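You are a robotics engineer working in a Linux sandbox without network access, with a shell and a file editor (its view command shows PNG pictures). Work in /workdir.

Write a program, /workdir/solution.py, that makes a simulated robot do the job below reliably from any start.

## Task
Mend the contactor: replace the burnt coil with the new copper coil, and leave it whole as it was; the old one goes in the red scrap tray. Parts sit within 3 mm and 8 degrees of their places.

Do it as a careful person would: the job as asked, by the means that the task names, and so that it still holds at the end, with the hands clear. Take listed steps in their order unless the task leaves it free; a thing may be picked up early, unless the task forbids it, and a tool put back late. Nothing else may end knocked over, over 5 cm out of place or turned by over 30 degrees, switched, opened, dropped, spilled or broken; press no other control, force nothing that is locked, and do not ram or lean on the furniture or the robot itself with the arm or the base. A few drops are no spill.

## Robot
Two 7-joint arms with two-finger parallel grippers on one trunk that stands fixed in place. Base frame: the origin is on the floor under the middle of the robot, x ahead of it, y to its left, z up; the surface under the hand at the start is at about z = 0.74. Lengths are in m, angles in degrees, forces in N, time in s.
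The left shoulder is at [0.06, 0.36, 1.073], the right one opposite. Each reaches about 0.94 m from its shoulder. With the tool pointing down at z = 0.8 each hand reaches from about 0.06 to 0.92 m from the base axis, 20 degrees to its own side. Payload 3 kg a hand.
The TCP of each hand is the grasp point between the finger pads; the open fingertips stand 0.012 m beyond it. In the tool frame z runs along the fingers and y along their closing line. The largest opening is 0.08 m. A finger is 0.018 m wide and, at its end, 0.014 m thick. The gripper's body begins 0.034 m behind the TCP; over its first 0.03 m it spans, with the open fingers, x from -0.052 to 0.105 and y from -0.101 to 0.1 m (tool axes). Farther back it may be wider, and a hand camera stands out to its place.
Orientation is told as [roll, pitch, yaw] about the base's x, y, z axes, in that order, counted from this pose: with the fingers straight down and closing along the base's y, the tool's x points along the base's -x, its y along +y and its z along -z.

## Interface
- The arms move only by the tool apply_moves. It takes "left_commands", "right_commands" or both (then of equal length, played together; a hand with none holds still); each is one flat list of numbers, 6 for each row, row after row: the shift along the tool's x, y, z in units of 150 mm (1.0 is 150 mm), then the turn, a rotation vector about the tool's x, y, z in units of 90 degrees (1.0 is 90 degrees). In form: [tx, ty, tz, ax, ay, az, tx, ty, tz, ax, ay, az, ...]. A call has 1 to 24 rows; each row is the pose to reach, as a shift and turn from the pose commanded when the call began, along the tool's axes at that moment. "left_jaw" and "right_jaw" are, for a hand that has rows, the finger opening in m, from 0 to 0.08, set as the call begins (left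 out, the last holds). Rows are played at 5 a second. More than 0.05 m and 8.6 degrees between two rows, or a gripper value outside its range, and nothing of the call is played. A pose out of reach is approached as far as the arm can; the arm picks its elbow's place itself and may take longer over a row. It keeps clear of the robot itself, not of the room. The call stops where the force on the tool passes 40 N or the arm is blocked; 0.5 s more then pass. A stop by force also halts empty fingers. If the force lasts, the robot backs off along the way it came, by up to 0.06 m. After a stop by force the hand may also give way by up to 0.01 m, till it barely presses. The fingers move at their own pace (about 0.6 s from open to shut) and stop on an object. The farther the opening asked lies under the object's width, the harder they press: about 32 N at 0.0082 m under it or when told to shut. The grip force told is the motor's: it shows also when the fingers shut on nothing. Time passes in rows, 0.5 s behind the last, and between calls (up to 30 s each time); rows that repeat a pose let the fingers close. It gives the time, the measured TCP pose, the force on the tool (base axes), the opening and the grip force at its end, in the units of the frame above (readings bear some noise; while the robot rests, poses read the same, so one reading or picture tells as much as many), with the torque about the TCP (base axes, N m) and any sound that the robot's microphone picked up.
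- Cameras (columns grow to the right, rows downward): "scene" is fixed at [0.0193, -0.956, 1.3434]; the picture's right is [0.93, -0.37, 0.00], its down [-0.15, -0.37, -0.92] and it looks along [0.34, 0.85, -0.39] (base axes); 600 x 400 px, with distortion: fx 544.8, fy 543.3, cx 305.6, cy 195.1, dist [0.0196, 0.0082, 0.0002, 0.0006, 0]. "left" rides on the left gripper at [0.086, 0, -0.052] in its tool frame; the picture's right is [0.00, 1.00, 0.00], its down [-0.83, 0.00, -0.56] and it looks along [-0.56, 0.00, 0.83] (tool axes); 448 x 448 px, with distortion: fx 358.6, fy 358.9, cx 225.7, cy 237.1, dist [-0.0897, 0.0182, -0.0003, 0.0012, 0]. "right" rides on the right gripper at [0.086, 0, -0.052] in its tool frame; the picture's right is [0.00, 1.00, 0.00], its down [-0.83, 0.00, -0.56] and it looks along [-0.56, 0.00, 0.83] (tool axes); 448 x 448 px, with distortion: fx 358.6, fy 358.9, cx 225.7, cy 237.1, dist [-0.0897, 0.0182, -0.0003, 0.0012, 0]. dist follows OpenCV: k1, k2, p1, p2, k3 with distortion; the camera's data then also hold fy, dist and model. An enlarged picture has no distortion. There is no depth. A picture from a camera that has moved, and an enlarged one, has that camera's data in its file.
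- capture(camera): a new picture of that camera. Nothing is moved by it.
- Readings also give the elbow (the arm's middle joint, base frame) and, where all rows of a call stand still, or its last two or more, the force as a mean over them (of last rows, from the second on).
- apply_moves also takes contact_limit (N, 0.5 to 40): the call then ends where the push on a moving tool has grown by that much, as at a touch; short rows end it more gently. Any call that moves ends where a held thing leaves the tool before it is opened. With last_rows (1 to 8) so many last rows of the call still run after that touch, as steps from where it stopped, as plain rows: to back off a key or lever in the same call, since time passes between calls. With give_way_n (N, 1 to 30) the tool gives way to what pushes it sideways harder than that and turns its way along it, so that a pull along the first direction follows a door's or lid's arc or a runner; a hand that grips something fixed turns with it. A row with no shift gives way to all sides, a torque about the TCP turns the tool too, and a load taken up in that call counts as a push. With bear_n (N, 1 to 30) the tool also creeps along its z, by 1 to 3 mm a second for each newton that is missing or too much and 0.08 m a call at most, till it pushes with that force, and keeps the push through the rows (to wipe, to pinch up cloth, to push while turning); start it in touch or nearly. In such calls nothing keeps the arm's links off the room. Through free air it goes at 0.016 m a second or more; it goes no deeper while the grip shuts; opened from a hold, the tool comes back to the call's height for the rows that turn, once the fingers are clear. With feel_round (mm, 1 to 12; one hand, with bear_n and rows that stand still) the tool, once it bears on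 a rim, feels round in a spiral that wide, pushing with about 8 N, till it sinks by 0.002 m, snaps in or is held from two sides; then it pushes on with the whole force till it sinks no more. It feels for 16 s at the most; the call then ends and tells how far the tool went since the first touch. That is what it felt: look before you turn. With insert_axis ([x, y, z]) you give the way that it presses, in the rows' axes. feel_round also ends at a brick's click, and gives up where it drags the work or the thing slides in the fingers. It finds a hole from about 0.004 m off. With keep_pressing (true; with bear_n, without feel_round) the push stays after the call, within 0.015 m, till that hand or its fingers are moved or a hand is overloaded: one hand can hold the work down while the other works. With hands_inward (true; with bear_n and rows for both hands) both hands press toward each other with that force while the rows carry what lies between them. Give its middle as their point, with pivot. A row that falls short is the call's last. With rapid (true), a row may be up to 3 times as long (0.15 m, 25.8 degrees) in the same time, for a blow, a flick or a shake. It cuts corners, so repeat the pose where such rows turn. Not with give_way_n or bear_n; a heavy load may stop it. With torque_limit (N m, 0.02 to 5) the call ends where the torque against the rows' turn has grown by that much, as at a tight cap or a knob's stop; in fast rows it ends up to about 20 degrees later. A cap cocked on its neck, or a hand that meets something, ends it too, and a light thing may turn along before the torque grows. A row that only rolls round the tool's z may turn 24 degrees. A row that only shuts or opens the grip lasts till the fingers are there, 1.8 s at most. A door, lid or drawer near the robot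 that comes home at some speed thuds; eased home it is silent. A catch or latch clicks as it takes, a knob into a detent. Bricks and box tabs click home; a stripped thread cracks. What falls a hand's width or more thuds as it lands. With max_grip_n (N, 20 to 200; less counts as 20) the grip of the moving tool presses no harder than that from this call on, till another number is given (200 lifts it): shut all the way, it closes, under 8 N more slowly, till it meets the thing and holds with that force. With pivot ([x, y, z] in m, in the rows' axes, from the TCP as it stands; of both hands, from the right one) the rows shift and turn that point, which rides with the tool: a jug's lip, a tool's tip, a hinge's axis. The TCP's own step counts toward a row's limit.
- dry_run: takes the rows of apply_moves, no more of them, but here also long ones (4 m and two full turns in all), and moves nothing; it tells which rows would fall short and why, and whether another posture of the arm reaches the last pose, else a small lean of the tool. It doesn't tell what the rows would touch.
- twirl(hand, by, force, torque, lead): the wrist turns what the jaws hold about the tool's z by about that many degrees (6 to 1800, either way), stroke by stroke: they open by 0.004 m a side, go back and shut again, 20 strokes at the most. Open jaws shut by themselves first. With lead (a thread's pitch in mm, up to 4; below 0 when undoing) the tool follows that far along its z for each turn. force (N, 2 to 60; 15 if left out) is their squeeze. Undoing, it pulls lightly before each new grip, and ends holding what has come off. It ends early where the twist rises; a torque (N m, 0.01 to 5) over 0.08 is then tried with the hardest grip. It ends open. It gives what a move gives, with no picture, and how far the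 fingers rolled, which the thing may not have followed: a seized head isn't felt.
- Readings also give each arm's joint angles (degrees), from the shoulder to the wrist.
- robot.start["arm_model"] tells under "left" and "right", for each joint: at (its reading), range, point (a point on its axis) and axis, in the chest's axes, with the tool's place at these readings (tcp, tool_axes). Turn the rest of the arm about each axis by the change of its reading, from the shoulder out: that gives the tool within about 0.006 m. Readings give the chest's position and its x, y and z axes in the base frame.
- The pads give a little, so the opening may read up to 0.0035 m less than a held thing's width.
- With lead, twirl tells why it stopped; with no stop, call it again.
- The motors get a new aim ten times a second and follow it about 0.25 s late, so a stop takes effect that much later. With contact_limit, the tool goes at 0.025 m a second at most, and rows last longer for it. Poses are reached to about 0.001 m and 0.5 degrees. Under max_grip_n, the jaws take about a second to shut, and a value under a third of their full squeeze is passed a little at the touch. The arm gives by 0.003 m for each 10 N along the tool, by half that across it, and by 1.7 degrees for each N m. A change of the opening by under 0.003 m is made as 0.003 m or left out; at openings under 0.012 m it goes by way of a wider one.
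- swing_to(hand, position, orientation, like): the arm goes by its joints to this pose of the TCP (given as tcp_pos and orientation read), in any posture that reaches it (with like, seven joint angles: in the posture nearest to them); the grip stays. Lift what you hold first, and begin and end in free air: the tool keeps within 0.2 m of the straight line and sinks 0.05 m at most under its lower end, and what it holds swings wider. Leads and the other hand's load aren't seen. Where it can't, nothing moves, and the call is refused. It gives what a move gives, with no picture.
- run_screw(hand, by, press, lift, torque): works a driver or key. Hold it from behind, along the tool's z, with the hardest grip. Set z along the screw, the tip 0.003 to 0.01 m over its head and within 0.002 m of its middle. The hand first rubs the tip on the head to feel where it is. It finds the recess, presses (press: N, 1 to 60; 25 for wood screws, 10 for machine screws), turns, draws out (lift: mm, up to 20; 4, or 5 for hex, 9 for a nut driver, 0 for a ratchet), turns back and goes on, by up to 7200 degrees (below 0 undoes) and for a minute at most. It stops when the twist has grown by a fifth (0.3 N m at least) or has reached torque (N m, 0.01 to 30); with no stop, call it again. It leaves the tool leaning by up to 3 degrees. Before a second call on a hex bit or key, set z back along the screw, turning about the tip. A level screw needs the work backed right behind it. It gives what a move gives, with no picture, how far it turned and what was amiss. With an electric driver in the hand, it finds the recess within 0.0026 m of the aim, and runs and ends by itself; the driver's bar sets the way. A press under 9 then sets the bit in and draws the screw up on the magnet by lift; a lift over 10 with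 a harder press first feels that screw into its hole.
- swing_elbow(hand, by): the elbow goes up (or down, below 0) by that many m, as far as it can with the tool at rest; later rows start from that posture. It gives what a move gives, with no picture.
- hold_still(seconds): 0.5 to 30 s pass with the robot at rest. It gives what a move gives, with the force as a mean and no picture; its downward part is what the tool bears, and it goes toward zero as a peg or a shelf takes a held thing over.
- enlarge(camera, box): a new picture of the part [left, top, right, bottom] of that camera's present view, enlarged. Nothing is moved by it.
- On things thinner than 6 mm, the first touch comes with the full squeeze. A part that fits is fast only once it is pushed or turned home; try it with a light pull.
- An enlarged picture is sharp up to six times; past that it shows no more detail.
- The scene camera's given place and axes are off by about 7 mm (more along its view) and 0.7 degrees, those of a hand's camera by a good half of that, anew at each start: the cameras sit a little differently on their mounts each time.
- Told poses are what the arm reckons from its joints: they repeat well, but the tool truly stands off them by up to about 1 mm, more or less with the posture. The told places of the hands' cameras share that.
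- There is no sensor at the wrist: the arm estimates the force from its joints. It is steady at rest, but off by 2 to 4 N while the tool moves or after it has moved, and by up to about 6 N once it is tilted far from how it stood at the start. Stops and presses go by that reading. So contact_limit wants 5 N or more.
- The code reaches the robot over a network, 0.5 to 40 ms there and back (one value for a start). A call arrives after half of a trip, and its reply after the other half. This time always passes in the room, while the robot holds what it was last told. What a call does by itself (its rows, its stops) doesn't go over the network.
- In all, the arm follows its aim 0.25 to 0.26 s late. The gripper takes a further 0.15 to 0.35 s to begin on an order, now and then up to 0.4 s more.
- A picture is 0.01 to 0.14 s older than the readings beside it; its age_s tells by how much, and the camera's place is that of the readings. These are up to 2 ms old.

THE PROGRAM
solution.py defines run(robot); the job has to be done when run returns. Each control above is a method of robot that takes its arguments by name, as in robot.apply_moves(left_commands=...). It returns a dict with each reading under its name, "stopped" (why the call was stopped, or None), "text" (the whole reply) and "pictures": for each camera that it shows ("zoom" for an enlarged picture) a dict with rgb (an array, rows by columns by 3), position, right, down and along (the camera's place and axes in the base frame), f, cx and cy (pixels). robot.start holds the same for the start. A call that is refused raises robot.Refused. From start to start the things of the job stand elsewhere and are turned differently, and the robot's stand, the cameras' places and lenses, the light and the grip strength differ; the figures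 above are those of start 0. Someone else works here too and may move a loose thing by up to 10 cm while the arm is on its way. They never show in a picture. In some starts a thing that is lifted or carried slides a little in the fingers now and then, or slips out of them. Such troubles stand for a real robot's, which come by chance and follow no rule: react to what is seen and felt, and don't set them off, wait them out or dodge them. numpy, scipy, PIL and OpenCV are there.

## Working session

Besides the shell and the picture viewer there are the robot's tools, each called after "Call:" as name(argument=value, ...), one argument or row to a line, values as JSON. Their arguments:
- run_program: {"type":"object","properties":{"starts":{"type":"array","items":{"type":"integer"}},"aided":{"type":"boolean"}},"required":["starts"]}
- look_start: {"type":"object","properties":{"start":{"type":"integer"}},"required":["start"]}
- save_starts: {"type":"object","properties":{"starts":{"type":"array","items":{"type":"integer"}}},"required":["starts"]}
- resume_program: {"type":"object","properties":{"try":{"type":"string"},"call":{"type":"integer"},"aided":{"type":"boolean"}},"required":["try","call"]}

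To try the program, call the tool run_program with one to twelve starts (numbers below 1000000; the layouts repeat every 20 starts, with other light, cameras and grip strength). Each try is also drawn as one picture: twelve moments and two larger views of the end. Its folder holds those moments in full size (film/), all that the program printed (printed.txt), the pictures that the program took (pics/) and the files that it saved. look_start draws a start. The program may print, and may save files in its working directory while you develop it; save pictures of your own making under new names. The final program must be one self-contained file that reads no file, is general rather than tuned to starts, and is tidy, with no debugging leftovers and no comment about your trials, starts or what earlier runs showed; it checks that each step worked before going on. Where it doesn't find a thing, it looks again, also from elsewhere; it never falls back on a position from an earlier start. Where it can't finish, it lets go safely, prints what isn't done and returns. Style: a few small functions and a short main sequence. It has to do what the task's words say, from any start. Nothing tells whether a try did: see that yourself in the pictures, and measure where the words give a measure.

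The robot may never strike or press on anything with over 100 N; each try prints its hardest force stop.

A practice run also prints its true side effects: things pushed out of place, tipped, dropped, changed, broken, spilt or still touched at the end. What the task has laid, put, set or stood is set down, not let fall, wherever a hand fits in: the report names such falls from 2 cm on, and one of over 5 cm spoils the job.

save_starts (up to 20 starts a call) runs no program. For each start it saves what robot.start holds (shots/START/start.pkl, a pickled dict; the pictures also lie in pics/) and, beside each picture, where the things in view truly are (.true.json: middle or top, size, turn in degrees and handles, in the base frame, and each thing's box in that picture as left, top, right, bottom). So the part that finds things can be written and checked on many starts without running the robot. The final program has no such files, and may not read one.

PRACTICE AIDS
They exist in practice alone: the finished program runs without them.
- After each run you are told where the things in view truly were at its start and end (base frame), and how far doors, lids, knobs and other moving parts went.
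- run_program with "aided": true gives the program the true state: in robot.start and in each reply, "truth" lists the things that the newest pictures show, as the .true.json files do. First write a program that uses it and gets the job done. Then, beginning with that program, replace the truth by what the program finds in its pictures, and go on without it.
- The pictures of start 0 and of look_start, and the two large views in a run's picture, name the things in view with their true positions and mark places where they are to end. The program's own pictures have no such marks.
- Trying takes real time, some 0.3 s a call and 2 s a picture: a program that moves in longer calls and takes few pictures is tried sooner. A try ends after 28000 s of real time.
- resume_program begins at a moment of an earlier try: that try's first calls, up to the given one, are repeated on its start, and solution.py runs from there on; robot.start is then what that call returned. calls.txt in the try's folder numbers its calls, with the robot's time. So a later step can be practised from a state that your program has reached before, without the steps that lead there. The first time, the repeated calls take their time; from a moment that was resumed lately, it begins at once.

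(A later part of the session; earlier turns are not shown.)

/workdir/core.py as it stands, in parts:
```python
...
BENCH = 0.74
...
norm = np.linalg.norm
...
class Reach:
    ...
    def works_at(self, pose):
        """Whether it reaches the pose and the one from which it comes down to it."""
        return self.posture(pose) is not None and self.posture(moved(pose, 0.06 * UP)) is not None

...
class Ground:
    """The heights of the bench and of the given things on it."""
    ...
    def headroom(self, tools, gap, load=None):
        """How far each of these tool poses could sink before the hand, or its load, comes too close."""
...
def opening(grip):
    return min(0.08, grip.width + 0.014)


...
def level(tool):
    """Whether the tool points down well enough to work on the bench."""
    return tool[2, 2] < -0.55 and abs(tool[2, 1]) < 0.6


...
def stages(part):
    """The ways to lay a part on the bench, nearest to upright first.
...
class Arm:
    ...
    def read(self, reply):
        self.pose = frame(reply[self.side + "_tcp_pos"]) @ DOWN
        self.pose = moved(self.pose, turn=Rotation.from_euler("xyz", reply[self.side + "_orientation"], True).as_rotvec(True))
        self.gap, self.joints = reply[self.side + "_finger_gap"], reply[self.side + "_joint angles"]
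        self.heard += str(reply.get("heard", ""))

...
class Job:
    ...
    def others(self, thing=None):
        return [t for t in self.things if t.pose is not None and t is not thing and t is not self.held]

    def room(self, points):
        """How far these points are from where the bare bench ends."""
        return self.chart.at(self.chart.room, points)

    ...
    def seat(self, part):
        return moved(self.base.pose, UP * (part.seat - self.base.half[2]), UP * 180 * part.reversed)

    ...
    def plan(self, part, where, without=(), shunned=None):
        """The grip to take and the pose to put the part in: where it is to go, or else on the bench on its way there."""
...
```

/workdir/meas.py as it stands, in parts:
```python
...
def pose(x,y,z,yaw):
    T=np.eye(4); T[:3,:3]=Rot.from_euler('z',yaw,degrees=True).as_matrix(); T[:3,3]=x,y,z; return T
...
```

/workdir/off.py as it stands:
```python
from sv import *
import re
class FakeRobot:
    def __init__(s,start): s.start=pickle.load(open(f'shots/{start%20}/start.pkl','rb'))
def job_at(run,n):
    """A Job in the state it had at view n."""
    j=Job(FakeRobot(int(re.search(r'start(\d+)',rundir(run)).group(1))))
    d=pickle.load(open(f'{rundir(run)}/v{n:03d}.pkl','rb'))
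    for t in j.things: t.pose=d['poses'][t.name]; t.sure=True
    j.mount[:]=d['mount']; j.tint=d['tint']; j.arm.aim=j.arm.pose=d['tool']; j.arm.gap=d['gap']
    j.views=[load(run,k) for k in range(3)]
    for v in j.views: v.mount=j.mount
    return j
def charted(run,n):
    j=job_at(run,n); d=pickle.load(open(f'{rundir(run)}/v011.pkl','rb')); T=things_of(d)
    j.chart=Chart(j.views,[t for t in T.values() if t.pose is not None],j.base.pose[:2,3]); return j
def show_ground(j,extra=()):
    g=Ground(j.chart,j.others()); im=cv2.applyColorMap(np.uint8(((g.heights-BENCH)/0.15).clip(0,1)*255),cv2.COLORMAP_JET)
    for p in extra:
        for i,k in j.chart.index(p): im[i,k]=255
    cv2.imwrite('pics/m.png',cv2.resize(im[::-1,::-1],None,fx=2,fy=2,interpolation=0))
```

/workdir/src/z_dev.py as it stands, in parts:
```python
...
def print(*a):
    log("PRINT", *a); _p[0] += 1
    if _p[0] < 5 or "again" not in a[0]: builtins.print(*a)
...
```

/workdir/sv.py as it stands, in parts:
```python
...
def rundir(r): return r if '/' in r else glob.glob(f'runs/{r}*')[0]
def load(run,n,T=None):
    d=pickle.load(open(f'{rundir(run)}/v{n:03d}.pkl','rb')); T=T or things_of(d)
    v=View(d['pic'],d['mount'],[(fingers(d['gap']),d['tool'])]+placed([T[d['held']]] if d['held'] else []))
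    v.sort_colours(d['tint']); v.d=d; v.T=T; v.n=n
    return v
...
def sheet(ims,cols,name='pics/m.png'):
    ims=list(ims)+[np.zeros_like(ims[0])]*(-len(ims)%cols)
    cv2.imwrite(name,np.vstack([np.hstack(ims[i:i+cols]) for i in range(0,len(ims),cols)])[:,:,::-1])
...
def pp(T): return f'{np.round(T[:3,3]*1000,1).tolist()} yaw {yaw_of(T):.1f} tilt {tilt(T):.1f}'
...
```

Call:
run_program(
  starts=[40,41,42,43,44,45,46,47,48,49,50,51],
  aided=true,
)

```text
start 40: the program ran to its end; ended at 364 s after 218 calls; force stops 0; side effects: none; picture: runs/027_start40/film.png
truly, at the start (base frame, m): copper coil middle [0.396, 0.015, 0.754], turned 74.0 degrees; blue contact carrier middle [0.44, 0.13, 0.821], turned -90.0 degrees; contactor hood middle [0.44, 0.13, 0.792], turned -90.0 degrees; red scrap tray top [0.371, -0.121, 0.744], turned -83.0 degrees; red scrap tray middle [0.371, -0.121, 0.755], turned -83.0 degrees; leaflet middle [0.682, 0.102, 0.873], turned -75.0 degrees
truly, at the end (base frame, m): blue contact carrier middle [0.44, 0.131, 0.821], turned -90.0 degrees; contactor hood middle [0.44, 0.13, 0.792], turned -90.0 degrees; burnt coil middle [0.371, -0.122, 0.758], turned -90.0 degrees; red scrap tray top [0.371, -0.122, 0.744], turned -83.0 degrees; red scrap tray middle [0.371, -0.122, 0.755], turned -83.0 degrees; leaflet middle [0.682, 0.102, 0.873], turned -75.0 degrees
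Trying again: the carrier is not in the fingers.
Trying again: the new coil is not in the fingers.
The contactor is mended and the burnt coil is in the scrap tray.

start 41: the program ran to its end; ended at 659 s after 298 calls; force stops 0; side effects: none; picture: runs/027_start41/film.png
truly, at the start (base frame, m): copper coil middle [0.419, 0.128, 0.754], turned -17.0 degrees; contactor hood middle [0.49, 0.08, 0.792], turned -90.0 degrees; red scrap tray top [0.461, -0.132, 0.744], turned -71.0 degrees; leaflet middle [0.758, 0.086, 0.873], turned -71.0 degrees; red scrap tray middle [0.461, -0.132, 0.755], turned -71.0 degrees
truly, at the end (base frame, m): copper coil middle [0.49, 0.08, 0.773], turned 90.0 degrees; return spring middle [0.421, -0.083, 0.753], turned -161.0 degrees; moving core middle [0.37, 0.005, 0.757], turned -90.0 degrees; blue contact carrier middle [0.596, -0.024, 0.754], turned -90.0 degrees; contactor hood middle [0.489, 0.291, 0.78], turned -90.0 degrees; burnt coil middle [0.467, -0.138, 0.762], turned -100.0 degrees; red scrap tray top [0.467, -0.139, 0.744], turned -71.0 degrees; red scrap tray middle [0.467, -0.139, 0.755], turned -71.0 degrees; leaflet middle [0.758, 0.086, 0.873], turned -71.0 degrees
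Trying again: the carrier is not in the fingers.
Trying again: the burnt coil is not in the fingers.
Trying again: something is in the way of the fingers at the burnt coil.
Trying again: something is in the way of the fingers at the burnt coil.
Not finished: there is no way to take the spring to the seat.

start 42: the program ran to its end; ended at 360 s after 201 calls; force stops 0; side effects: none; picture: runs/027_start42/film.png
truly, at the start (base frame, m): copper coil middle [0.521, 0.175, 0.754], turned -84.0 degrees; contactor hood middle [0.49, 0.08, 0.792], turned -90.0 degrees; red scrap tray top [0.551, -0.21, 0.744], turned -78.0 degrees; red scrap tray middle [0.551, -0.21, 0.755], turned -78.0 degrees; leaflet middle [0.792, -0.001, 0.873], turned -76.0 degrees
truly, at the end (base frame, m): copper coil middle [0.491, 0.081, 0.773], turned -90.0 degrees; contactor hood middle [0.49, 0.08, 0.792], turned -90.0 degrees; burnt coil middle [0.552, -0.209, 0.758], turned -90.0 degrees; red scrap tray top [0.551, -0.21, 0.744], turned -78.0 degrees; red scrap tray middle [0.551, -0.21, 0.755], turned -78.0 degrees; leaflet middle [0.792, -0.001, 0.873], turned -76.0 degrees
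Trying again: the core is not in the fingers.
Trying again: the spring is not in the fingers.
The contactor is mended and the burnt coil is in the scrap tray.

start 43: the program ran to its end; ended at 486 s after 291 calls; force stops 0; side effects: none; picture: runs/027_start43/film.png
truly, at the start (base frame, m): copper coil middle [0.58, 0.188, 0.754], turned -12.0 degrees; blue contact carrier middle [0.49, 0.13, 0.821], turned -90.0 degrees; contactor hood middle [0.49, 0.13, 0.792], turned -90.0 degrees; red scrap tray top [0.457, -0.115, 0.744], turned -64.0 degrees; red scrap tray middle [0.457, -0.115, 0.755], turned -64.0 degrees; leaflet middle [0.732, 0.205, 0.873], turned -85.0 degrees
truly, at the end (base frame, m): copper coil middle [0.49, 0.13, 0.773], turned 89.0 degrees; blue contact carrier middle [0.49, 0.131, 0.821], turned -91.0 degrees; contactor hood middle [0.49, 0.13, 0.792], turned -90.0 degrees; burnt coil middle [0.457, -0.114, 0.758], turned -90.0 degrees; red scrap tray top [0.457, -0.115, 0.744], turned -64.0 degrees; red scrap tray middle [0.457, -0.115, 0.755], turned -64.0 degrees; leaflet middle [0.732, 0.205, 0.873], turned -85.0 degrees
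Trying again: the carrier is not in the fingers.
Trying again: the new coil is not in the fingers.
Trying again: the carrier is not in the fingers.
The contactor is mended and the burnt coil is in the scrap tray.

start 44: the program ran to its end; ended at 315 s after 177 calls; force stops 0; side effects: none; picture: runs/027_start44/film.png
truly, at the start (base frame, m): copper coil middle [0.392, 0.095, 0.754], turned -67.0 degrees; contactor hood middle [0.49, 0.13, 0.792], turned -90.0 degrees; red scrap tray top [0.486, -0.135, 0.744], turned -106.0 degrees; red scrap tray middle [0.486, -0.135, 0.755], turned -106.0 degrees; leaflet middle [0.758, 0.049, 0.873], turned -88.0 degrees
truly, at the end (base frame, m): copper coil middle [0.49, 0.13, 0.773], turned 90.0 degrees; moving core middle [0.565, 0.009, 0.757], turned -90.0 degrees; blue contact carrier middle [0.385, -0.005, 0.754], turned -90.0 degrees; contactor hood middle [0.565, 0.325, 0.78], turned -90.0 degrees; burnt coil middle [0.486, -0.134, 0.758], turned -90.0 degrees; red scrap tray top [0.486, -0.135, 0.744], turned -106.0 degrees; leaflet middle [0.758, 0.049, 0.873], turned -88.0 degrees; red scrap tray middle [0.486, -0.135, 0.755], turned -106.0 degrees
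Trying again: the hood is not in the fingers.
Trying again: the spring is not in the fingers.
Trying again: the new coil is not in the fingers.
Not finished: there is no way to take the spring to the seat.

start 45: the program ran to its end; ended at 266 s after 151 calls; force stops 0; side effects: contactor spring on the floor; picture: runs/027_start45/film.png
truly, at the start (base frame, m): copper coil middle [0.481, 0.052, 0.754], turned -30.0 degrees; blue contact carrier middle [0.573, 0.12, 0.821], turned -45.0 degrees; contactor hood middle [0.573, 0.12, 0.792], turned -45.0 degrees; red scrap tray top [0.656, -0.113, 0.744], turned -32.0 degrees; leaflet middle [0.856, 0.273, 0.873], turned -27.0 degrees; red scrap tray middle [0.656, -0.113, 0.755], turned -32.0 degrees
truly, at the end (base frame, m): copper coil middle [0.573, 0.121, 0.773], turned 135.0 degrees; moving core middle [0.588, 0.451, 0.757], turned -15.0 degrees; blue contact carrier middle [0.423, 0.136, 0.754], turned -45.0 degrees; contactor hood middle [0.498, 0.316, 0.78], turned -45.0 degrees; burnt coil middle [0.656, -0.112, 0.758], turned -45.0 degrees; red scrap tray top [0.656, -0.113, 0.744], turned -32.0 degrees; leaflet middle [0.856, 0.273, 0.873], turned -27.0 degrees; red scrap tray middle [0.656, -0.113, 0.755], turned -32.0 degrees
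Trying again: the spring is not in the fingers.
Not finished: there is no way to take the spring to the seat.

start 46: the program ran to its end; ended at 367 s after 190 calls; force stops 0; side effects: none; picture: runs/027_start46/film.png
truly, at the start (base frame, m): copper coil middle [0.548, -0.139, 0.754], turned -49.0 degrees; blue contact carrier middle [0.49, 0.03, 0.821], turned -90.0 degrees; contactor hood middle [0.49, 0.03, 0.792], turned -90.0 degrees; red scrap tray top [0.422, -0.151, 0.744], turned -87.0 degrees; leaflet middle [0.785, -0.039, 0.873], turned -93.0 degrees; red scrap tray middle [0.422, -0.151, 0.755], turned -87.0 degrees
truly, at the end (base frame, m): copper coil middle [0.491, 0.03, 0.773], turned 90.0 degrees; return spring middle [0.491, 0.031, 0.794], turned -24.0 degrees; moving core middle [0.491, 0.03, 0.796], turned -90.0 degrees; blue contact carrier middle [0.22, 0.06, 0.061], turned 129.0 degrees; contactor hood middle [0.596, 0.211, 0.78], turned -90.0 degrees; burnt coil middle [0.423, -0.15, 0.758], turned -90.0 degrees; red scrap tray top [0.422, -0.151, 0.744], turned -87.0 degrees; red scrap tray middle [0.422, -0.151, 0.755], turned -87.0 degrees
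Trying again: the core is not in the fingers.
Trying again: the spring is not in the fingers.
Trying again: the carrier is not in the fingers.
Not finished: the carrier is nowhere to be seen.

start 47: the program ran to its end; ended at 467 s after 280 calls; force stops 0; side effects: none; picture: runs/027_start47/film.png
truly, at the start (base frame, m): copper coil middle [0.601, 0.072, 0.754], turned 96.0 degrees; blue contact carrier middle [0.49, 0.08, 0.821], turned -90.0 degrees; contactor hood middle [0.49, 0.08, 0.792], turned -90.0 degrees; red scrap tray top [0.395, -0.087, 0.744], turned -87.0 degrees; leaflet middle [0.79, -0.049, 0.873], turned -105.0 degrees; red scrap tray middle [0.395, -0.087, 0.755], turned -87.0 degrees
truly, at the end (base frame, m): copper coil middle [0.49, 0.08, 0.773], turned -90.0 degrees; blue contact carrier middle [0.49, 0.081, 0.821], turned -90.0 degrees; contactor hood middle [0.49, 0.08, 0.792], turned -90.0 degrees; burnt coil middle [0.395, -0.088, 0.758], turned -90.0 degrees; red scrap tray top [0.395, -0.087, 0.744], turned -87.0 degrees; red scrap tray middle [0.395, -0.087, 0.755], turned -87.0 degrees; leaflet middle [0.79, -0.049, 0.873], turned -105.0 degrees
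Trying again: the hood is not in the fingers.
Trying again: the core is not in the fingers.
Trying again: the new coil is not in the fingers.
Trying again: the hood is not in the fingers.
The contactor is mended and the burnt coil is in the scrap tray.

start 48: the program ran to its end; ended at 489 s after 296 calls; force stops 0; side effects: none; picture: runs/027_start48/film.png
truly, at the start (base frame, m): copper coil middle [0.631, 0.038, 0.754], turned -80.0 degrees; blue contact carrier middle [0.54, 0.08, 0.821], turned -90.0 degrees; contactor hood middle [0.54, 0.08, 0.792], turned -90.0 degrees; red scrap tray top [0.458, -0.071, 0.744], turned -135.0 degrees; red scrap tray middle [0.458, -0.071, 0.755], turned -135.0 degrees; leaflet middle [0.84, 0.06, 0.873], turned -106.0 degrees
truly, at the end (base frame, m): copper coil middle [0.54, 0.081, 0.773], turned -89.0 degrees; blue contact carrier middle [0.54, 0.081, 0.821], turned -90.0 degrees; contactor hood middle [0.54, 0.08, 0.792], turned -90.0 degrees; burnt coil middle [0.458, -0.069, 0.758], turned -90.0 degrees; red scrap tray top [0.458, -0.071, 0.744], turned -135.0 degrees; red scrap tray middle [0.458, -0.071, 0.755], turned -135.0 degrees; leaflet middle [0.84, 0.06, 0.873], turned -106.0 degrees
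Trying again: the carrier is not in the fingers.
Trying again: the spring is not in the fingers.
Trying again: the core is not in the fingers.
The contactor is mended and the burnt coil is in the scrap tray.

start 49: the program ran to its end; ended at 437 s after 249 calls; force stops 0; side effects: none; picture: runs/027_start49/film.png
truly, at the start (base frame, m): copper coil middle [0.462, 0.043, 0.754], turned -71.0 degrees; blue contact carrier middle [0.573, 0.12, 0.821], turned -45.0 degrees; contactor hood middle [0.573, 0.12, 0.792], turned -45.0 degrees; red scrap tray top [0.747, -0.053, 0.744], turned -54.0 degrees; leaflet middle [0.763, 0.372, 0.873], turned -61.0 degrees; red scrap tray middle [0.747, -0.053, 0.755], turned -54.0 degrees
truly, at the end (base frame, m): copper coil middle [0.573, 0.12, 0.773], turned -45.0 degrees; blue contact carrier middle [0.573, 0.121, 0.821], turned -45.0 degrees; contactor hood middle [0.573, 0.12, 0.792], turned -45.0 degrees; burnt coil middle [0.742, -0.044, 0.758], turned -45.0 degrees; red scrap tray top [0.747, -0.053, 0.744], turned -54.0 degrees; red scrap tray middle [0.747, -0.053, 0.755], turned -54.0 degrees; leaflet middle [0.763, 0.372, 0.873], turned -61.0 degrees
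Trying again: the hood is not in the fingers.
Trying again: the core is not in the fingers.
Trying again: the new coil is not where it was.
Trying again: the core is not in the fingers.
The contactor is mended and the burnt coil is in the scrap tray.

start 50: the program ran to its end; ended at 443 s after 257 calls; force stops 0; side effects: none; picture: runs/027_start50/film.png
truly, at the start (base frame, m): copper coil middle [0.564, -0.164, 0.754], turned 163.0 degrees; blue contact carrier middle [0.54, 0.03, 0.821], turned -90.0 degrees; contactor hood middle [0.54, 0.03, 0.792], turned -90.0 degrees; red scrap tray top [0.455, -0.169, 0.744], turned 86.0 degrees; red scrap tray middle [0.455, -0.169, 0.755], turned 86.0 degrees; leaflet middle [0.83, -0.083, 0.873], turned -102.0 degrees
truly, at the end (base frame, m): blue contact carrier middle [0.541, 0.03, 0.821], turned -90.0 degrees; contactor hood middle [0.54, 0.03, 0.792], turned -90.0 degrees; burnt coil middle [0.456, -0.175, 0.764], turned 103.0 degrees; red scrap tray top [0.456, -0.176, 0.744], turned 81.0 degrees; red scrap tray middle [0.456, -0.176, 0.755], turned 81.0 degrees; leaflet middle [0.83, -0.083, 0.873], turned -102.0 degrees
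Trying again: the spring is not in the fingers.
Trying again: the burnt coil is not in the fingers.
Trying again: the core is not in the fingers.
The contactor is mended and the burnt coil is in the scrap tray.

start 51: the program ran to its end; ended at 351 s after 209 calls; force stops 0; side effects: none; picture: runs/027_start51/film.png
truly, at the start (base frame, m): copper coil middle [0.383, 0.127, 0.754], turned -22.0 degrees; blue contact carrier middle [0.49, 0.13, 0.821], turned -90.0 degrees; contactor hood middle [0.49, 0.13, 0.792], turned -90.0 degrees; red scrap tray middle [0.539, -0.047, 0.755], turned -148.0 degrees; leaflet middle [0.806, 0.176, 0.873], turned -100.0 degrees
truly, at the end (base frame, m): blue contact carrier middle [0.49, 0.131, 0.821], turned -90.0 degrees; contactor hood middle [0.49, 0.13, 0.792], turned -90.0 degrees; burnt coil middle [0.539, -0.045, 0.758], turned -90.0 degrees; red scrap tray top [0.539, -0.047, 0.744], turned -148.0 degrees; red scrap tray middle [0.539, -0.047, 0.755], turned -148.0 degrees; leaflet middle [0.806, 0.176, 0.873], turned -100.0 degrees
Trying again: the carrier is not in the fingers.
The contactor is mended and the burnt coil is in the scrap tray.
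```

```bash
cd /workdir && for s in 41 44 45 46; do echo == $s; grep -E "PRINT|found|truth moved|inspect|PLAN (spring|burnt)" runs/027_start$s/log.txt | tail -n +5 | cut -c1-200 | tail -24; done
```

```text
== 41
 391.7 c179 PRINT Trying again: something is in the way of the fingers at the burnt coil.
 405.7 c187   inspect v59 [0.483 0.016 0.759] 1 87 0.66 [483.7, 15.1, 759.4] yaw 90.6 tilt 99.8 | err [-1.3, -0.9, -0.6] true yaw 90.0 tilt 100
 405.7 c187   found burnt coil [483.7, 15.1, 759.4] yaw 90.6 tilt 99.8 | err [-1.3, -0.9, -0.6] true yaw 90.0 tilt 100
 405.7 c187 PLAN burnt coil tray -> tray cost 29.5 [460.3, -131.5, 761.4] yaw -90.5 tilt 90.0 cpu 120
 473.9 c219 PLAN spring seat -> seat cost 0.0 [489.1, 80.1, 794.0] yaw 89.8 tilt 0.0 cpu 122
 488.9 c228 PRINT DROP spring [421.1, -97.7, 805.2] yaw 89.6 tilt 0.2 from base 190
 490.4 c229 PRINT Trying again: the spring is not in the fingers.
 503.4 c237   inspect v72 [ 0.447 -0.029  0.77 ] 1 0 0.0 [489.1, 80.1, 794.0] yaw 89.8 tilt 0.0 | err [68.1, 163.1, 41.0] true yaw -161.0 tilt 90
 515.5 c242   inspect v74 [0.489 0.08  0.78 ] 1 0 0.0 [489.1, 83.1, 769.0] yaw 141.0 tilt 126.0 | err [68.1, 166.1, 16.0] true yaw -161.0 tilt 90
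 527.0 c247   inspect v76 [0.671 0.065 0.753] 1 25 0.7 [693.6, 63.3, 828.8] yaw 160.3 tilt 72.4 | err [272.6, 146.3, 75.8] true yaw -161.0 tilt 90
 535.5 c248 PRINT Trying again: the arm fell short.
 546.5 c255   inspect v79 [ 0.465 -0.138  0.754] 1 209 0.71 [465.6, -138.5, 753.8] yaw -71.4 tilt 0.1 | err [-1.4, 0.5, -1.2] true yaw -71.0 tilt 0
 546.5 c255   found scrap tray [465.6, -138.5, 753.8] yaw -71.4 tilt 0.1 | err [-1.4, 0.5, -1.2] true yaw -71.0 tilt 0
 556.9 c261   inspect v82 [ 0.447 -0.029  0.77 ] 1 0 0.0 [489.1, 80.1, 794.0] yaw 89.8 tilt 0.0 | err [68.1, 163.1, 41.0] true yaw -161.0 tilt 90
 569.5 c266   inspect v84 [0.489 0.08  0.78 ] 1 0 0.01 [489.8, 100.0, 753.0] yaw 173.8 tilt 90.1 | err [68.8, 183.0, -0.0] true yaw -161.0 tilt 90
 582.5 c271   inspect v86 [ 0.283 -0.138  0.753] 1 0 0.0 [447.1, -28.9, 769.8] yaw 89.5 tilt 0.1 | err [26.1, 54.1, 16.8] true yaw -161.0 tilt 90
 598.4 c276   inspect v88 [0.283 0.077 0.753] 1 2 0.33 [283.4, 69.2, 842.6] yaw 51.5 tilt 125.0 | err [-137.6, 152.2, 89.6] true yaw -161.0 tilt 90
 626.6 c286   inspect v92 [0.285 0.117 0.753] 1 9 0.57 [267.2, 107.6, 753.0] yaw 4.9 tilt 90.0 | err [-153.8, 190.6, -0.0] true yaw -161.0 tilt 90
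 636.1 c290   inspect v94 [ 0.422 -0.084  0.747] 1 21 0.6 [419.8, -83.7, 753.2] yaw 12.0 tilt 87.6 | err [-1.2, -0.7, 0.2] true yaw -161.0 tilt 90
 636.1 c290   found spring [419.8, -83.7, 753.2] yaw 12.0 tilt 87.6 | err [-1.2, -0.7, 0.2] true yaw -161.0 tilt 90
 656.0 c297   inspect v97 [0.369 0.006 0.757] 1 101 0.63 [368.6, 5.3, 757.0] yaw 89.9 tilt 0.0 | err [-1.4, 0.3, 0.0] true yaw -90.0 tilt 0
 656.0 c297   found core [368.6, 5.3, 757.0] yaw 89.9 tilt 0.0 | err [-1.4, 0.3, 0.0] true yaw -90.0 tilt 0
 656.0 c297 PRINT NO PLAN spring seat
 656.0 c297 PRINT Not finished: there is no way to take the spring to the seat.
== 44
  64.2 c32 PRINT Trying again: the hood is not in the fingers.
  78.3 c40   inspect v15 [0.264 0.154 0.78 ] 1 43 0.88 [490.7, 128.7, 792.0] yaw 89.6 tilt 0.1 | err [0.7, -1.3, -1.0] true yaw -91.0 tilt 0
  78.3 c40   found hood [490.7, 128.7, 792.0] yaw 89.6 tilt 0.1 | err [0.7, -1.3, -1.0] true yaw -91.0 tilt 0
 115.4 c61   inspect v22 [0.491 0.129 0.821] 1 164 0.84 [490.7, 130.0, 821.2] yaw 89.9 tilt 0.1 | err [0.7, -1.0, 0.2] true yaw -90.0 tilt 0
 115.4 c61   found carrier [490.7, 130.0, 821.2] yaw 89.9 tilt 0.1 | err [0.7, -1.0, 0.2] true yaw -90.0 tilt 0
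 154.2 c83   inspect v29 [0.491 0.129 0.796] 1 64 0.79 [490.7, 129.6, 796.1] yaw 90.1 tilt 0.1 | err [0.7, -0.4, 0.1] true yaw -90.0 tilt 0
 154.2 c83   found core [490.7, 129.6, 796.1] yaw 90.1 tilt 0.1 | err [0.7, -0.4, 0.1] true yaw -90.0 tilt 0
 190.8 c105   inspect v36 [0.491 0.13  0.794] 1 34 0.76 [490.7, 129.4, 794.0] yaw 90.1 tilt 0.1 | err [0.7, -0.6, 0.0] true yaw -90.0 tilt 0
 190.8 c105   found spring [490.7, 129.4, 794.0] yaw 90.1 tilt 0.1 | err [0.7, -0.6, 0.0] true yaw -90.0 tilt 0
 190.8 c105 PLAN spring bench -> bench cost 0.0 [715.6, 354.3, 747.0] yaw 60.1 tilt 0.0 cpu 29
 209.6 c114 PRINT Trying again: the spring is not in the fingers.
 221.4 c122   inspect v41 [0.74  0.323 0.748] 1 47 0.76 [740.3, 322.7, 747.1] yaw 24.0 tilt 0.0 | err [0.3, -1.3, 0.1] true yaw 177.0 tilt 180
 221.4 c122   found spring [740.3, 322.7, 747.1] yaw 24.0 tilt 0.0 | err [0.3, -1.3, 0.1] true yaw 177.0 tilt 180
 234.0 c128   inspect v44 [0.491 0.129 0.773] 1 113 0.75 [491.1, 129.7, 773.1] yaw 90.1 tilt 0.1 | err [1.1, -0.3, 0.1] true yaw -90.0 tilt 0
 234.0 c128   found burnt coil [491.1, 129.7, 773.1] yaw 90.1 tilt 0.1 | err [1.1, -0.3, 0.1] true yaw -90.0 tilt 0
 234.0 c128 PLAN burnt coil tray -> tray cost 0.0 [486.2, -135.3, 758.2] yaw 90.1 tilt 0.0 cpu 35
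 271.2 c152 PRINT DROP new coil [429.8, 107.2, 803.7] yaw -75.7 tilt 0.2 from base 65
 272.8 c153 PRINT Trying again: the new coil is not in the fingers.
 288.1 c161   inspect v53 [0.416 0.117 0.753] 1 168 0.75 [416.2, 118.6, 754.1] yaw 5.8 tilt 0.0 | err [0.2, -0.4, 0.1] true yaw -174.0 tilt 0
 288.1 c161   found new coil [416.2, 118.6, 754.1] yaw -174.2 tilt 0.0 | err [0.2, -0.4, 0.1] true yaw -174.0 tilt 0
 312.7 c176 PRINT NO PLAN spring seat
 312.7 c176 PRINT Not finished: there is no way to take the spring to the seat.
== 45
 128.1 c72 PLAN spring bench -> bench cost 0.0 [543.0, -13.6, 747.0] yaw 135.1 tilt 0.0 cpu 16
 153.3 c88 PLAN burnt coil tray -> tray cost 0.0 [656.9, -111.1, 758.0] yaw 135.1 tilt 0.0 cpu 17
 211.1 c122 PLAN spring seat -> seat cost 0.0 [573.0, 121.4, 794.0] yaw 135.1 tilt 0.0 cpu 19
 224.0 c131 PRINT DROP spring [561.5, 67.1, 823.3] yaw 135.1 tilt 0.2 from base 56
 225.5 c132 PRINT Trying again: the spring is not in the fingers.
 226.4 c133      truth moved return spring [0.452, -0.085, 0.674] -> [0.611, -0.748, 0.03] -83.0 70
 227.2 c134      truth moved return spring [0.611, -0.748, 0.03] -> [0.312, -0.896, 0.015] -151.0 72
 230.5 c135      truth moved return spring [0.312, -0.896, 0.015] -> [-0.602, -1.589, 0.013] 37.0 90
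 237.4 c140   inspect v39 [0.723 0.244 0.753] 1 20 0.6 [739.4, 232.3, 756.7] yaw -32.9 tilt 78.3 | err [1341.4, 1821.3, 743.7] true yaw 37.0 tilt 90
 247.7 c144   inspect v41 [0.573 0.121 0.824] 1 6 0.56 [548.3, 145.9, 753.0] yaw 46.3 tilt 90.0 | err [1150.3, 1734.9, 740.0] true yaw 37.0 tilt 90
 247.7 c144   found spring [548.3, 145.9, 753.0] yaw 46.3 tilt 90.0 | err [1150.3, 1734.9, 740.0] true yaw 37.0 tilt 90
 262.9 c150   inspect v44 [0.574 0.122 0.773] 1 105 0.73 [573.0, 122.1, 773.0] yaw 135.2 tilt 0.1 | err [-0.0, 1.1, 0.0] true yaw 135.0 tilt 0
 262.9 c150   found new coil [573.0, 122.1, 773.0] yaw 135.2 tilt 0.1 | err [-0.0, 1.1, 0.0] true yaw 135.0 tilt 0
 262.9 c150 PRINT NO PLAN spring seat
 262.9 c150 PRINT Not finished: there is no way to take the spring to the seat.
== 46
 112.5 c64 PRINT DROP core [554.0, -24.6, 797.9] yaw 89.7 tilt 0.3 from base 84
 114.0 c65 PRINT Trying again: the core is not in the fingers.
 128.7 c73   inspect v23 [ 0.561 -0.031  0.755] 1 87 0.66 [561.2, -30.2, 756.9] yaw 90.0 tilt 0.0 | err [0.2, -0.2, -0.1] true yaw -90.0 tilt 0
 128.7 c73   found core [561.2, -30.2, 756.9] yaw 90.0 tilt 0.0 | err [0.2, -0.2, -0.1] true yaw -90.0 tilt 0
 128.7 c73 PLAN spring bench -> bench cost 0.0 [370.2, -15.0, 747.0] yaw 60.0 tilt 0.0 cpu 31
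 157.7 c82 PRINT DROP spring [430.5, 7.7, 807.9] yaw 74.8 tilt 0.2 from base 64
 159.2 c83 PRINT Trying again: the spring is not in the fingers.
 172.8 c91   inspect v28 [0.415 0.003 0.746] 1 32 0.61 [413.3, 2.1, 747.1] yaw 6.0 tilt 0.0 | err [-0.7, 0.1, 0.1] true yaw -109.0 tilt 0
 172.8 c91   found spring [413.3, 2.1, 747.1] yaw 6.0 tilt 0.0 | err [-0.7, 0.1, 0.1] true yaw -109.0 tilt 0
 172.8 c91 PLAN burnt coil tray -> tray cost 0.0 [423.1, -150.8, 757.6] yaw 90.0 tilt 0.0 cpu 41
 236.9 c125 PLAN spring seat -> seat cost 0.0 [490.2, 30.0, 794.0] yaw 90.0 tilt 0.1 cpu 43
 297.1 c164 PRINT DROP carrier [470.4, 91.4, 856.9] yaw 89.9 tilt 0.1 from base 65
 298.6 c165 PRINT Trying again: the carrier is not in the fingers.
 299.5 c166      truth moved blue contact carrier [0.211, 0.072, 0.075] -> [0.22, 0.06, 0.061] 129.0 90
 309.2 c173   inspect v49 [0.491 0.03  0.857] 0 5 0.5 [486.8, 41.4, 754.9] yaw 80.7 tilt 90.0 | err [266.8, -18.6, 693.9] true yaw 129.0 tilt 90
 350.7 c189   inspect v57 [ 0.278 -0.058  0.755] 1 0 0.0 [490.6, 30.3, 857.1] yaw 89.9 tilt 0.2 | err [270.6, -29.7, 796.1] true yaw 129.0 tilt 90
 350.7 c189 PRINT Not finished: the carrier is nowhere to be seen.
```

```bash
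cd /workdir && python sv.py 027_start41 93 94 027_start44 40 41 027_start45 41 027_start41 76
```

```text
(no output)
```

View /workdir/pics/m.png

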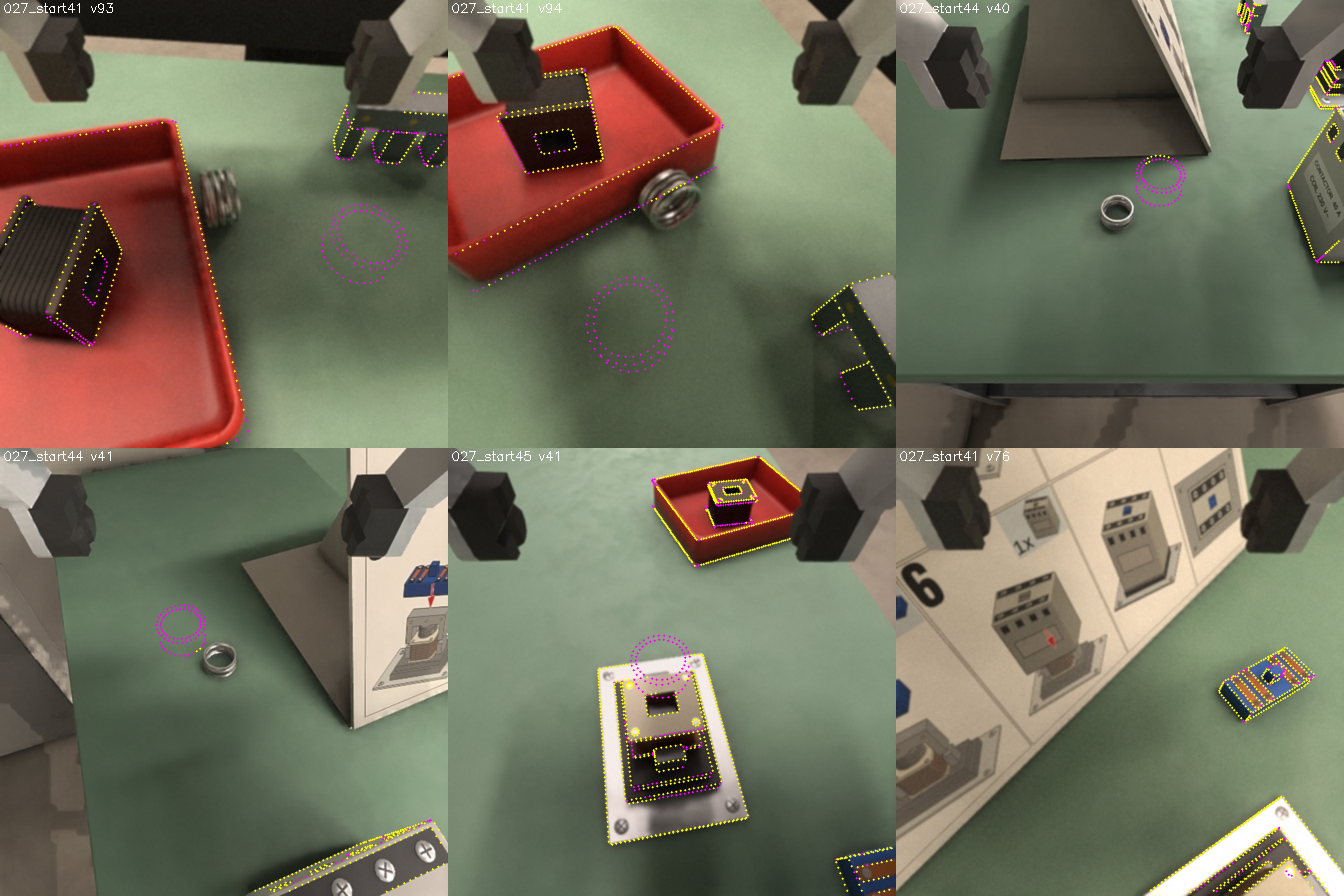

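```bash
cd /workdir && python sv.py -p 026_start88 3 4 5 6 026_start85 3 4 5 6
```

```text
(no output)
```

View /workdir/pics/m.png

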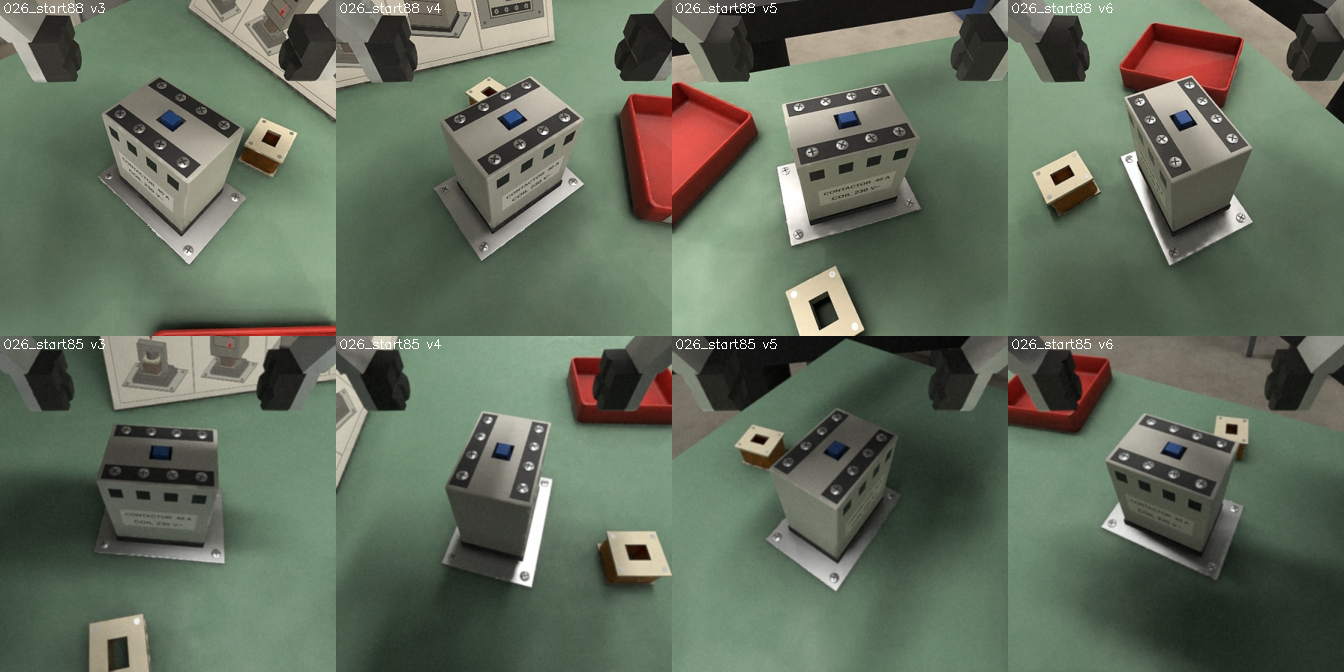

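```bash
cd /workdir && cat t_why.py | head -30; cat > t1.py <<'E'
from off import *
ims=[]
for run,n in (('027_start44',None),('027_start41',None)):
    n=max(int(f[-7:-4]) for f in glob.glob(rundir(run)+'/v*.pkl'))
    j=charted(run,n); p=j.parts[1]; print(run,n,pp(p.pose))
    g=Ground(j.chart,j.others(p)); 
    for rest,able,onward in stages(p):
        lv=[x for x in able if level(p.pose@x.tool)]
        h=[g.headroom(p.pose@x.tool,opening(x)) for x in lv]; r=[j.reach.works_at(p.pose@x.tool) for x,hh in zip(lv,h) if hh>1.2e-3]
        print(len(able),len(onward),'level',len(lv),'clear',len(r),'reach',sum(r),'best headroom',np.round(max(h+[-1]),4))
    show_ground(j,[p.pose[None,:3,3]]); ims.append(cv2.resize(cv2.imread('pics/m.png')[:,:,::-1],None,fx=.55,fy=.55))
sheet(ims,2)
E
python t1.py
```

```text
import sys; seeds=list(map(int,sys.argv[2:])); sys.argv=[sys.argv[0],sys.argv[1]]
import t_plan; from t_plan import *
last={}
_p=Job.plan
def plan(j,part,where,without=(),shunned=None):
    r=_p(j,part,where,without,shunned)
    if r is None and not without: last['x']=(j,part,part.pose.copy())
    return r
Job.plan=plan
ims=[]
for s in seeds:
    r=trial(s); j,part,pose=last['x']; part.pose=pose
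    g=Ground(j.chart,j.others(part)); g0=Ground(j.chart,[j.base]); L=[q for q in grips(part) if level(pose@q.tool)]
    C=[q for q in L if g.clears(pose@q.tool,q)]; C0=[q for q in L if g0.clears(pose@q.tool,q)]; R=[q for q in C if j.reach.works_at(pose@q.tool)]
    print(s,part.name,pp(pose),'level',len(L),'clear',len(C),'bare',len(C0),'reach',len(R),'hill',round(float(j.chart.at(j.chart.hills,pose[:3,3]))-BENCH,3),'room',round(float(j.chart.at(j.chart.room,pose[:3,3])),3),r[4][:9])
    g=Ground(j.chart,j.others()); im=cv2.applyColorMap(np.uint8(((g.heights-BENCH)/0.15).clip(0,1)*255),cv2.COLORMAP_JET)
    i,k=j.chart.index(pose[:3,3]); cv2.circle(im,(int(k),int(i)),12,(255,255,255),1)
    im=np.ascontiguousarray(im[120:400,170:470][::-1,::-1,::-1]); cv2.putText(im,str(s),(3,14),0,0.5,(255,255,255),1); ims.append(im)
sheet(ims,5)
027_start44 57 [740.3, 322.7, 747.1] yaw 24.0 tilt 0.0
80 12 level 80 clear 0 reach 0 best headroom -0.0455
146 1 level 21 clear 0 reach 0 best headroom -0.2724
027_start41 97 [419.8, -83.7, 753.2] yaw 12.0 tilt 87.6
80 12 level 4 clear 0 reach 0 best headroom -0.0186
146 1 level 143 clear 0 reach 0 best headroom -0.0067
```

View /workdir/pics/m.png

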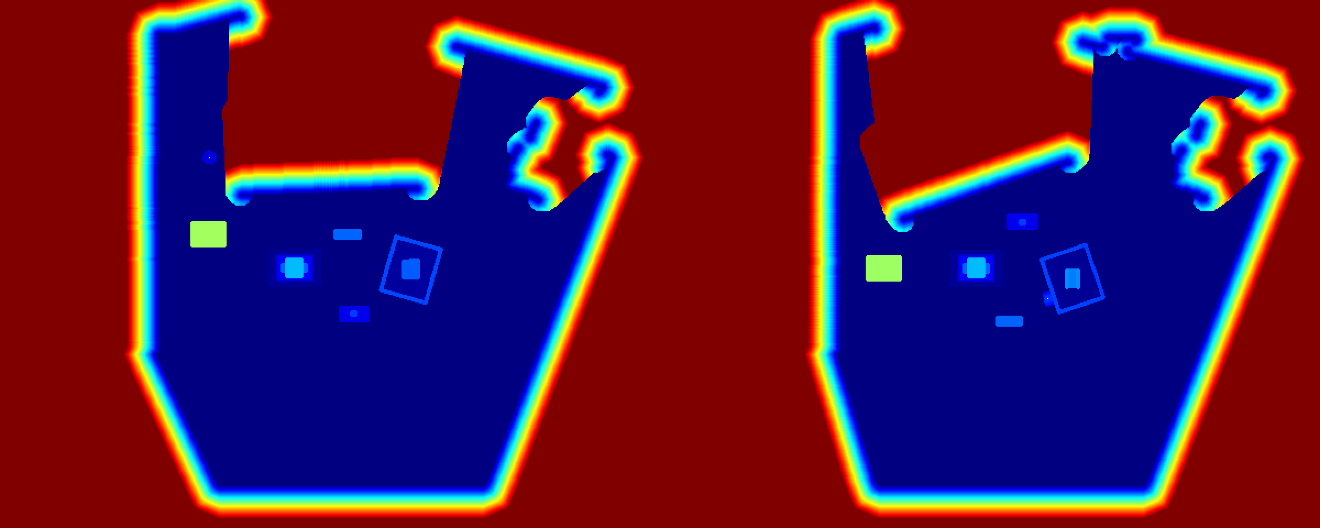

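```bash
cd /workdir && cat > t_park.py <<'E'
from off import *
runs=sorted(glob.glob('runs/025_*')+glob.glob('runs/026_*'),key=lambda r:int(r.split('start')[1]))[:20]
ims=[];D=collections.defaultdict(list)
for r in runs:
    j=charted(r,11); d=pickle.load(open(f'{r}/v011.pkl','rb')); row=[]
    for part in j.parts[:0:-1]:
        part.sure=True; g,place,_=j.plan(part,'bench'); part.pose=place
        dist=norm((place-j.base.pose)[:2,3]); D[part.name].append((dist,float(j.room(place[:3,3]))-part.radius,min(norm((place-o.pose)[:2,3])-o.radius-part.radius for o in j.others(part))))
    ok=j.plan(j.burnt,'tray'); ok=ok and ok[2]=='tray' and ok[0].cost==0
    j.burnt.pose=j.plan(j.burnt,'tray')[1]
    g=Ground(j.chart,j.others()); 
    for part in j.parts:
        p=j.plan(part,'seat'); row.append(p and p[2]=='seat'); part.pose=j.seat(part)
    if not (ok and all(row)): print(r,ok,row)
    im=cv2.applyColorMap(np.uint8(((g.heights-BENCH)/0.1).clip(0,1)*255),cv2.COLORMAP_JET); im[(j.chart.room==0)&(g.heights==BENCH)]=0
    ims.append(np.ascontiguousarray(im[130:380,180:460][::-1,::-1,::-1]))
for k,v in D.items(): print(k,'dist',np.round(np.percentile(np.array(v)[:,0],[0,50,100]),3),'room',np.round(np.percentile(np.array(v)[:,1],[0,50,100]),3),'gap',np.round(np.percentile(np.array(v)[:,2],[0,50,100]),3))
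sheet(ims,5)
E
time python t_park.py
```

```text
runs/025_start75 True [False, True, True, True, True]Traceback (most recent call last):
  File "/workdir/t_park.py", line 7, in <module>
    part.sure=True; g,place,_=j.plan(part,'bench'); part.pose=place
                              ~~~~~~^^^^^^^^^^^^^^
  File "<string>", line 1016, in plan
  File "<string>", line 945, in guided_seat
  File "<string>", line 953, in seated
  File "<string>", line 63, in differ
TypeError: 'NoneType' object is not subscriptable

real	0m19.599s
user	0m18.836s
sys	0m1.601s
```

View /workdir/pics/m.png

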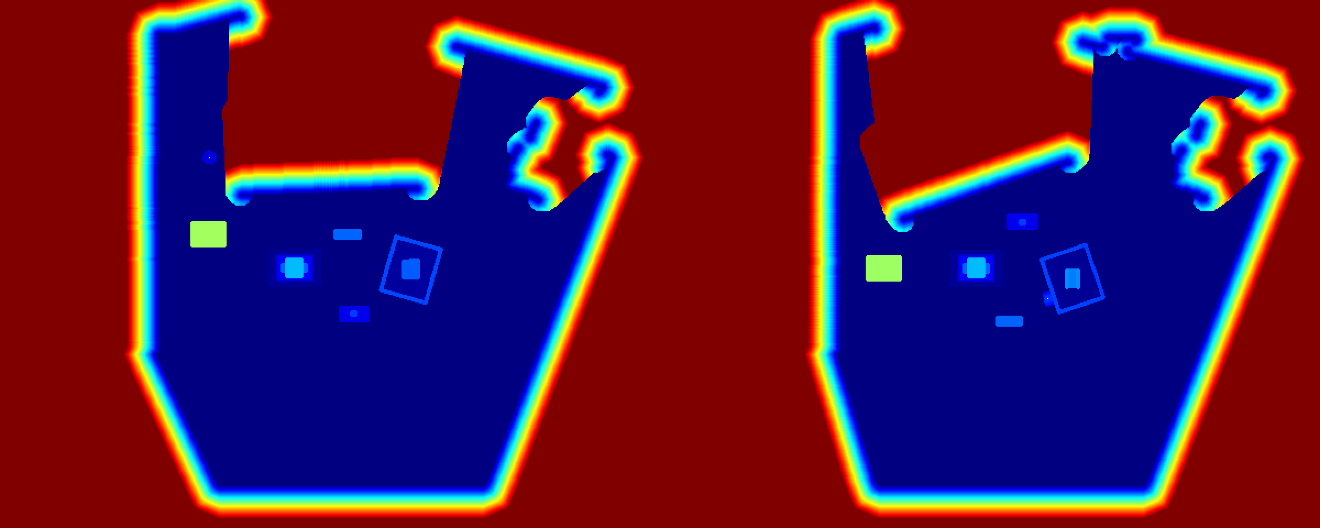

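```bash
cd /workdir && python - <<'E'
s=open('off.py').read()
s=s.replace("def charted(run,n):\n    j=job_at(run,n); d=pickle.load(open(f'{rundir(run)}/v011.pkl','rb'))","""def first_full(run):
    return next(k for k in range(11,40) if all(p is not None for p in pickle.load(open(f'{rundir(run)}/v{k:03d}.pkl','rb'))['poses'].values()))
def charted(run,n):
    n=max(n,first_full(run)); j=job_at(run,n); d=pickle.load(open(f'{rundir(run)}/v{first_full(run):03d}.pkl','rb'))""")
open('off.py','w').write(s)
E
time python t_park.py
```

```text
runs/025_start75 True [False, True, True, True, True]
hood dist [0.2   0.209 0.287] room [0.039 0.069 0.085] gap [0.06  0.093 0.096]
carrier dist [0.142 0.15  0.318] room [0.06  0.074 0.12 ] gap [0.038 0.045 0.057]
core dist [0.134 0.149 0.389] room [0.038 0.063 0.128] gap [0.032 0.044 0.087]
spring dist [0.121 0.137 0.379] room [0.047 0.063 0.182] gap [0.033 0.044 0.088]
real	1m11.728s
user	1m8.362s
sys	0m5.613s
```

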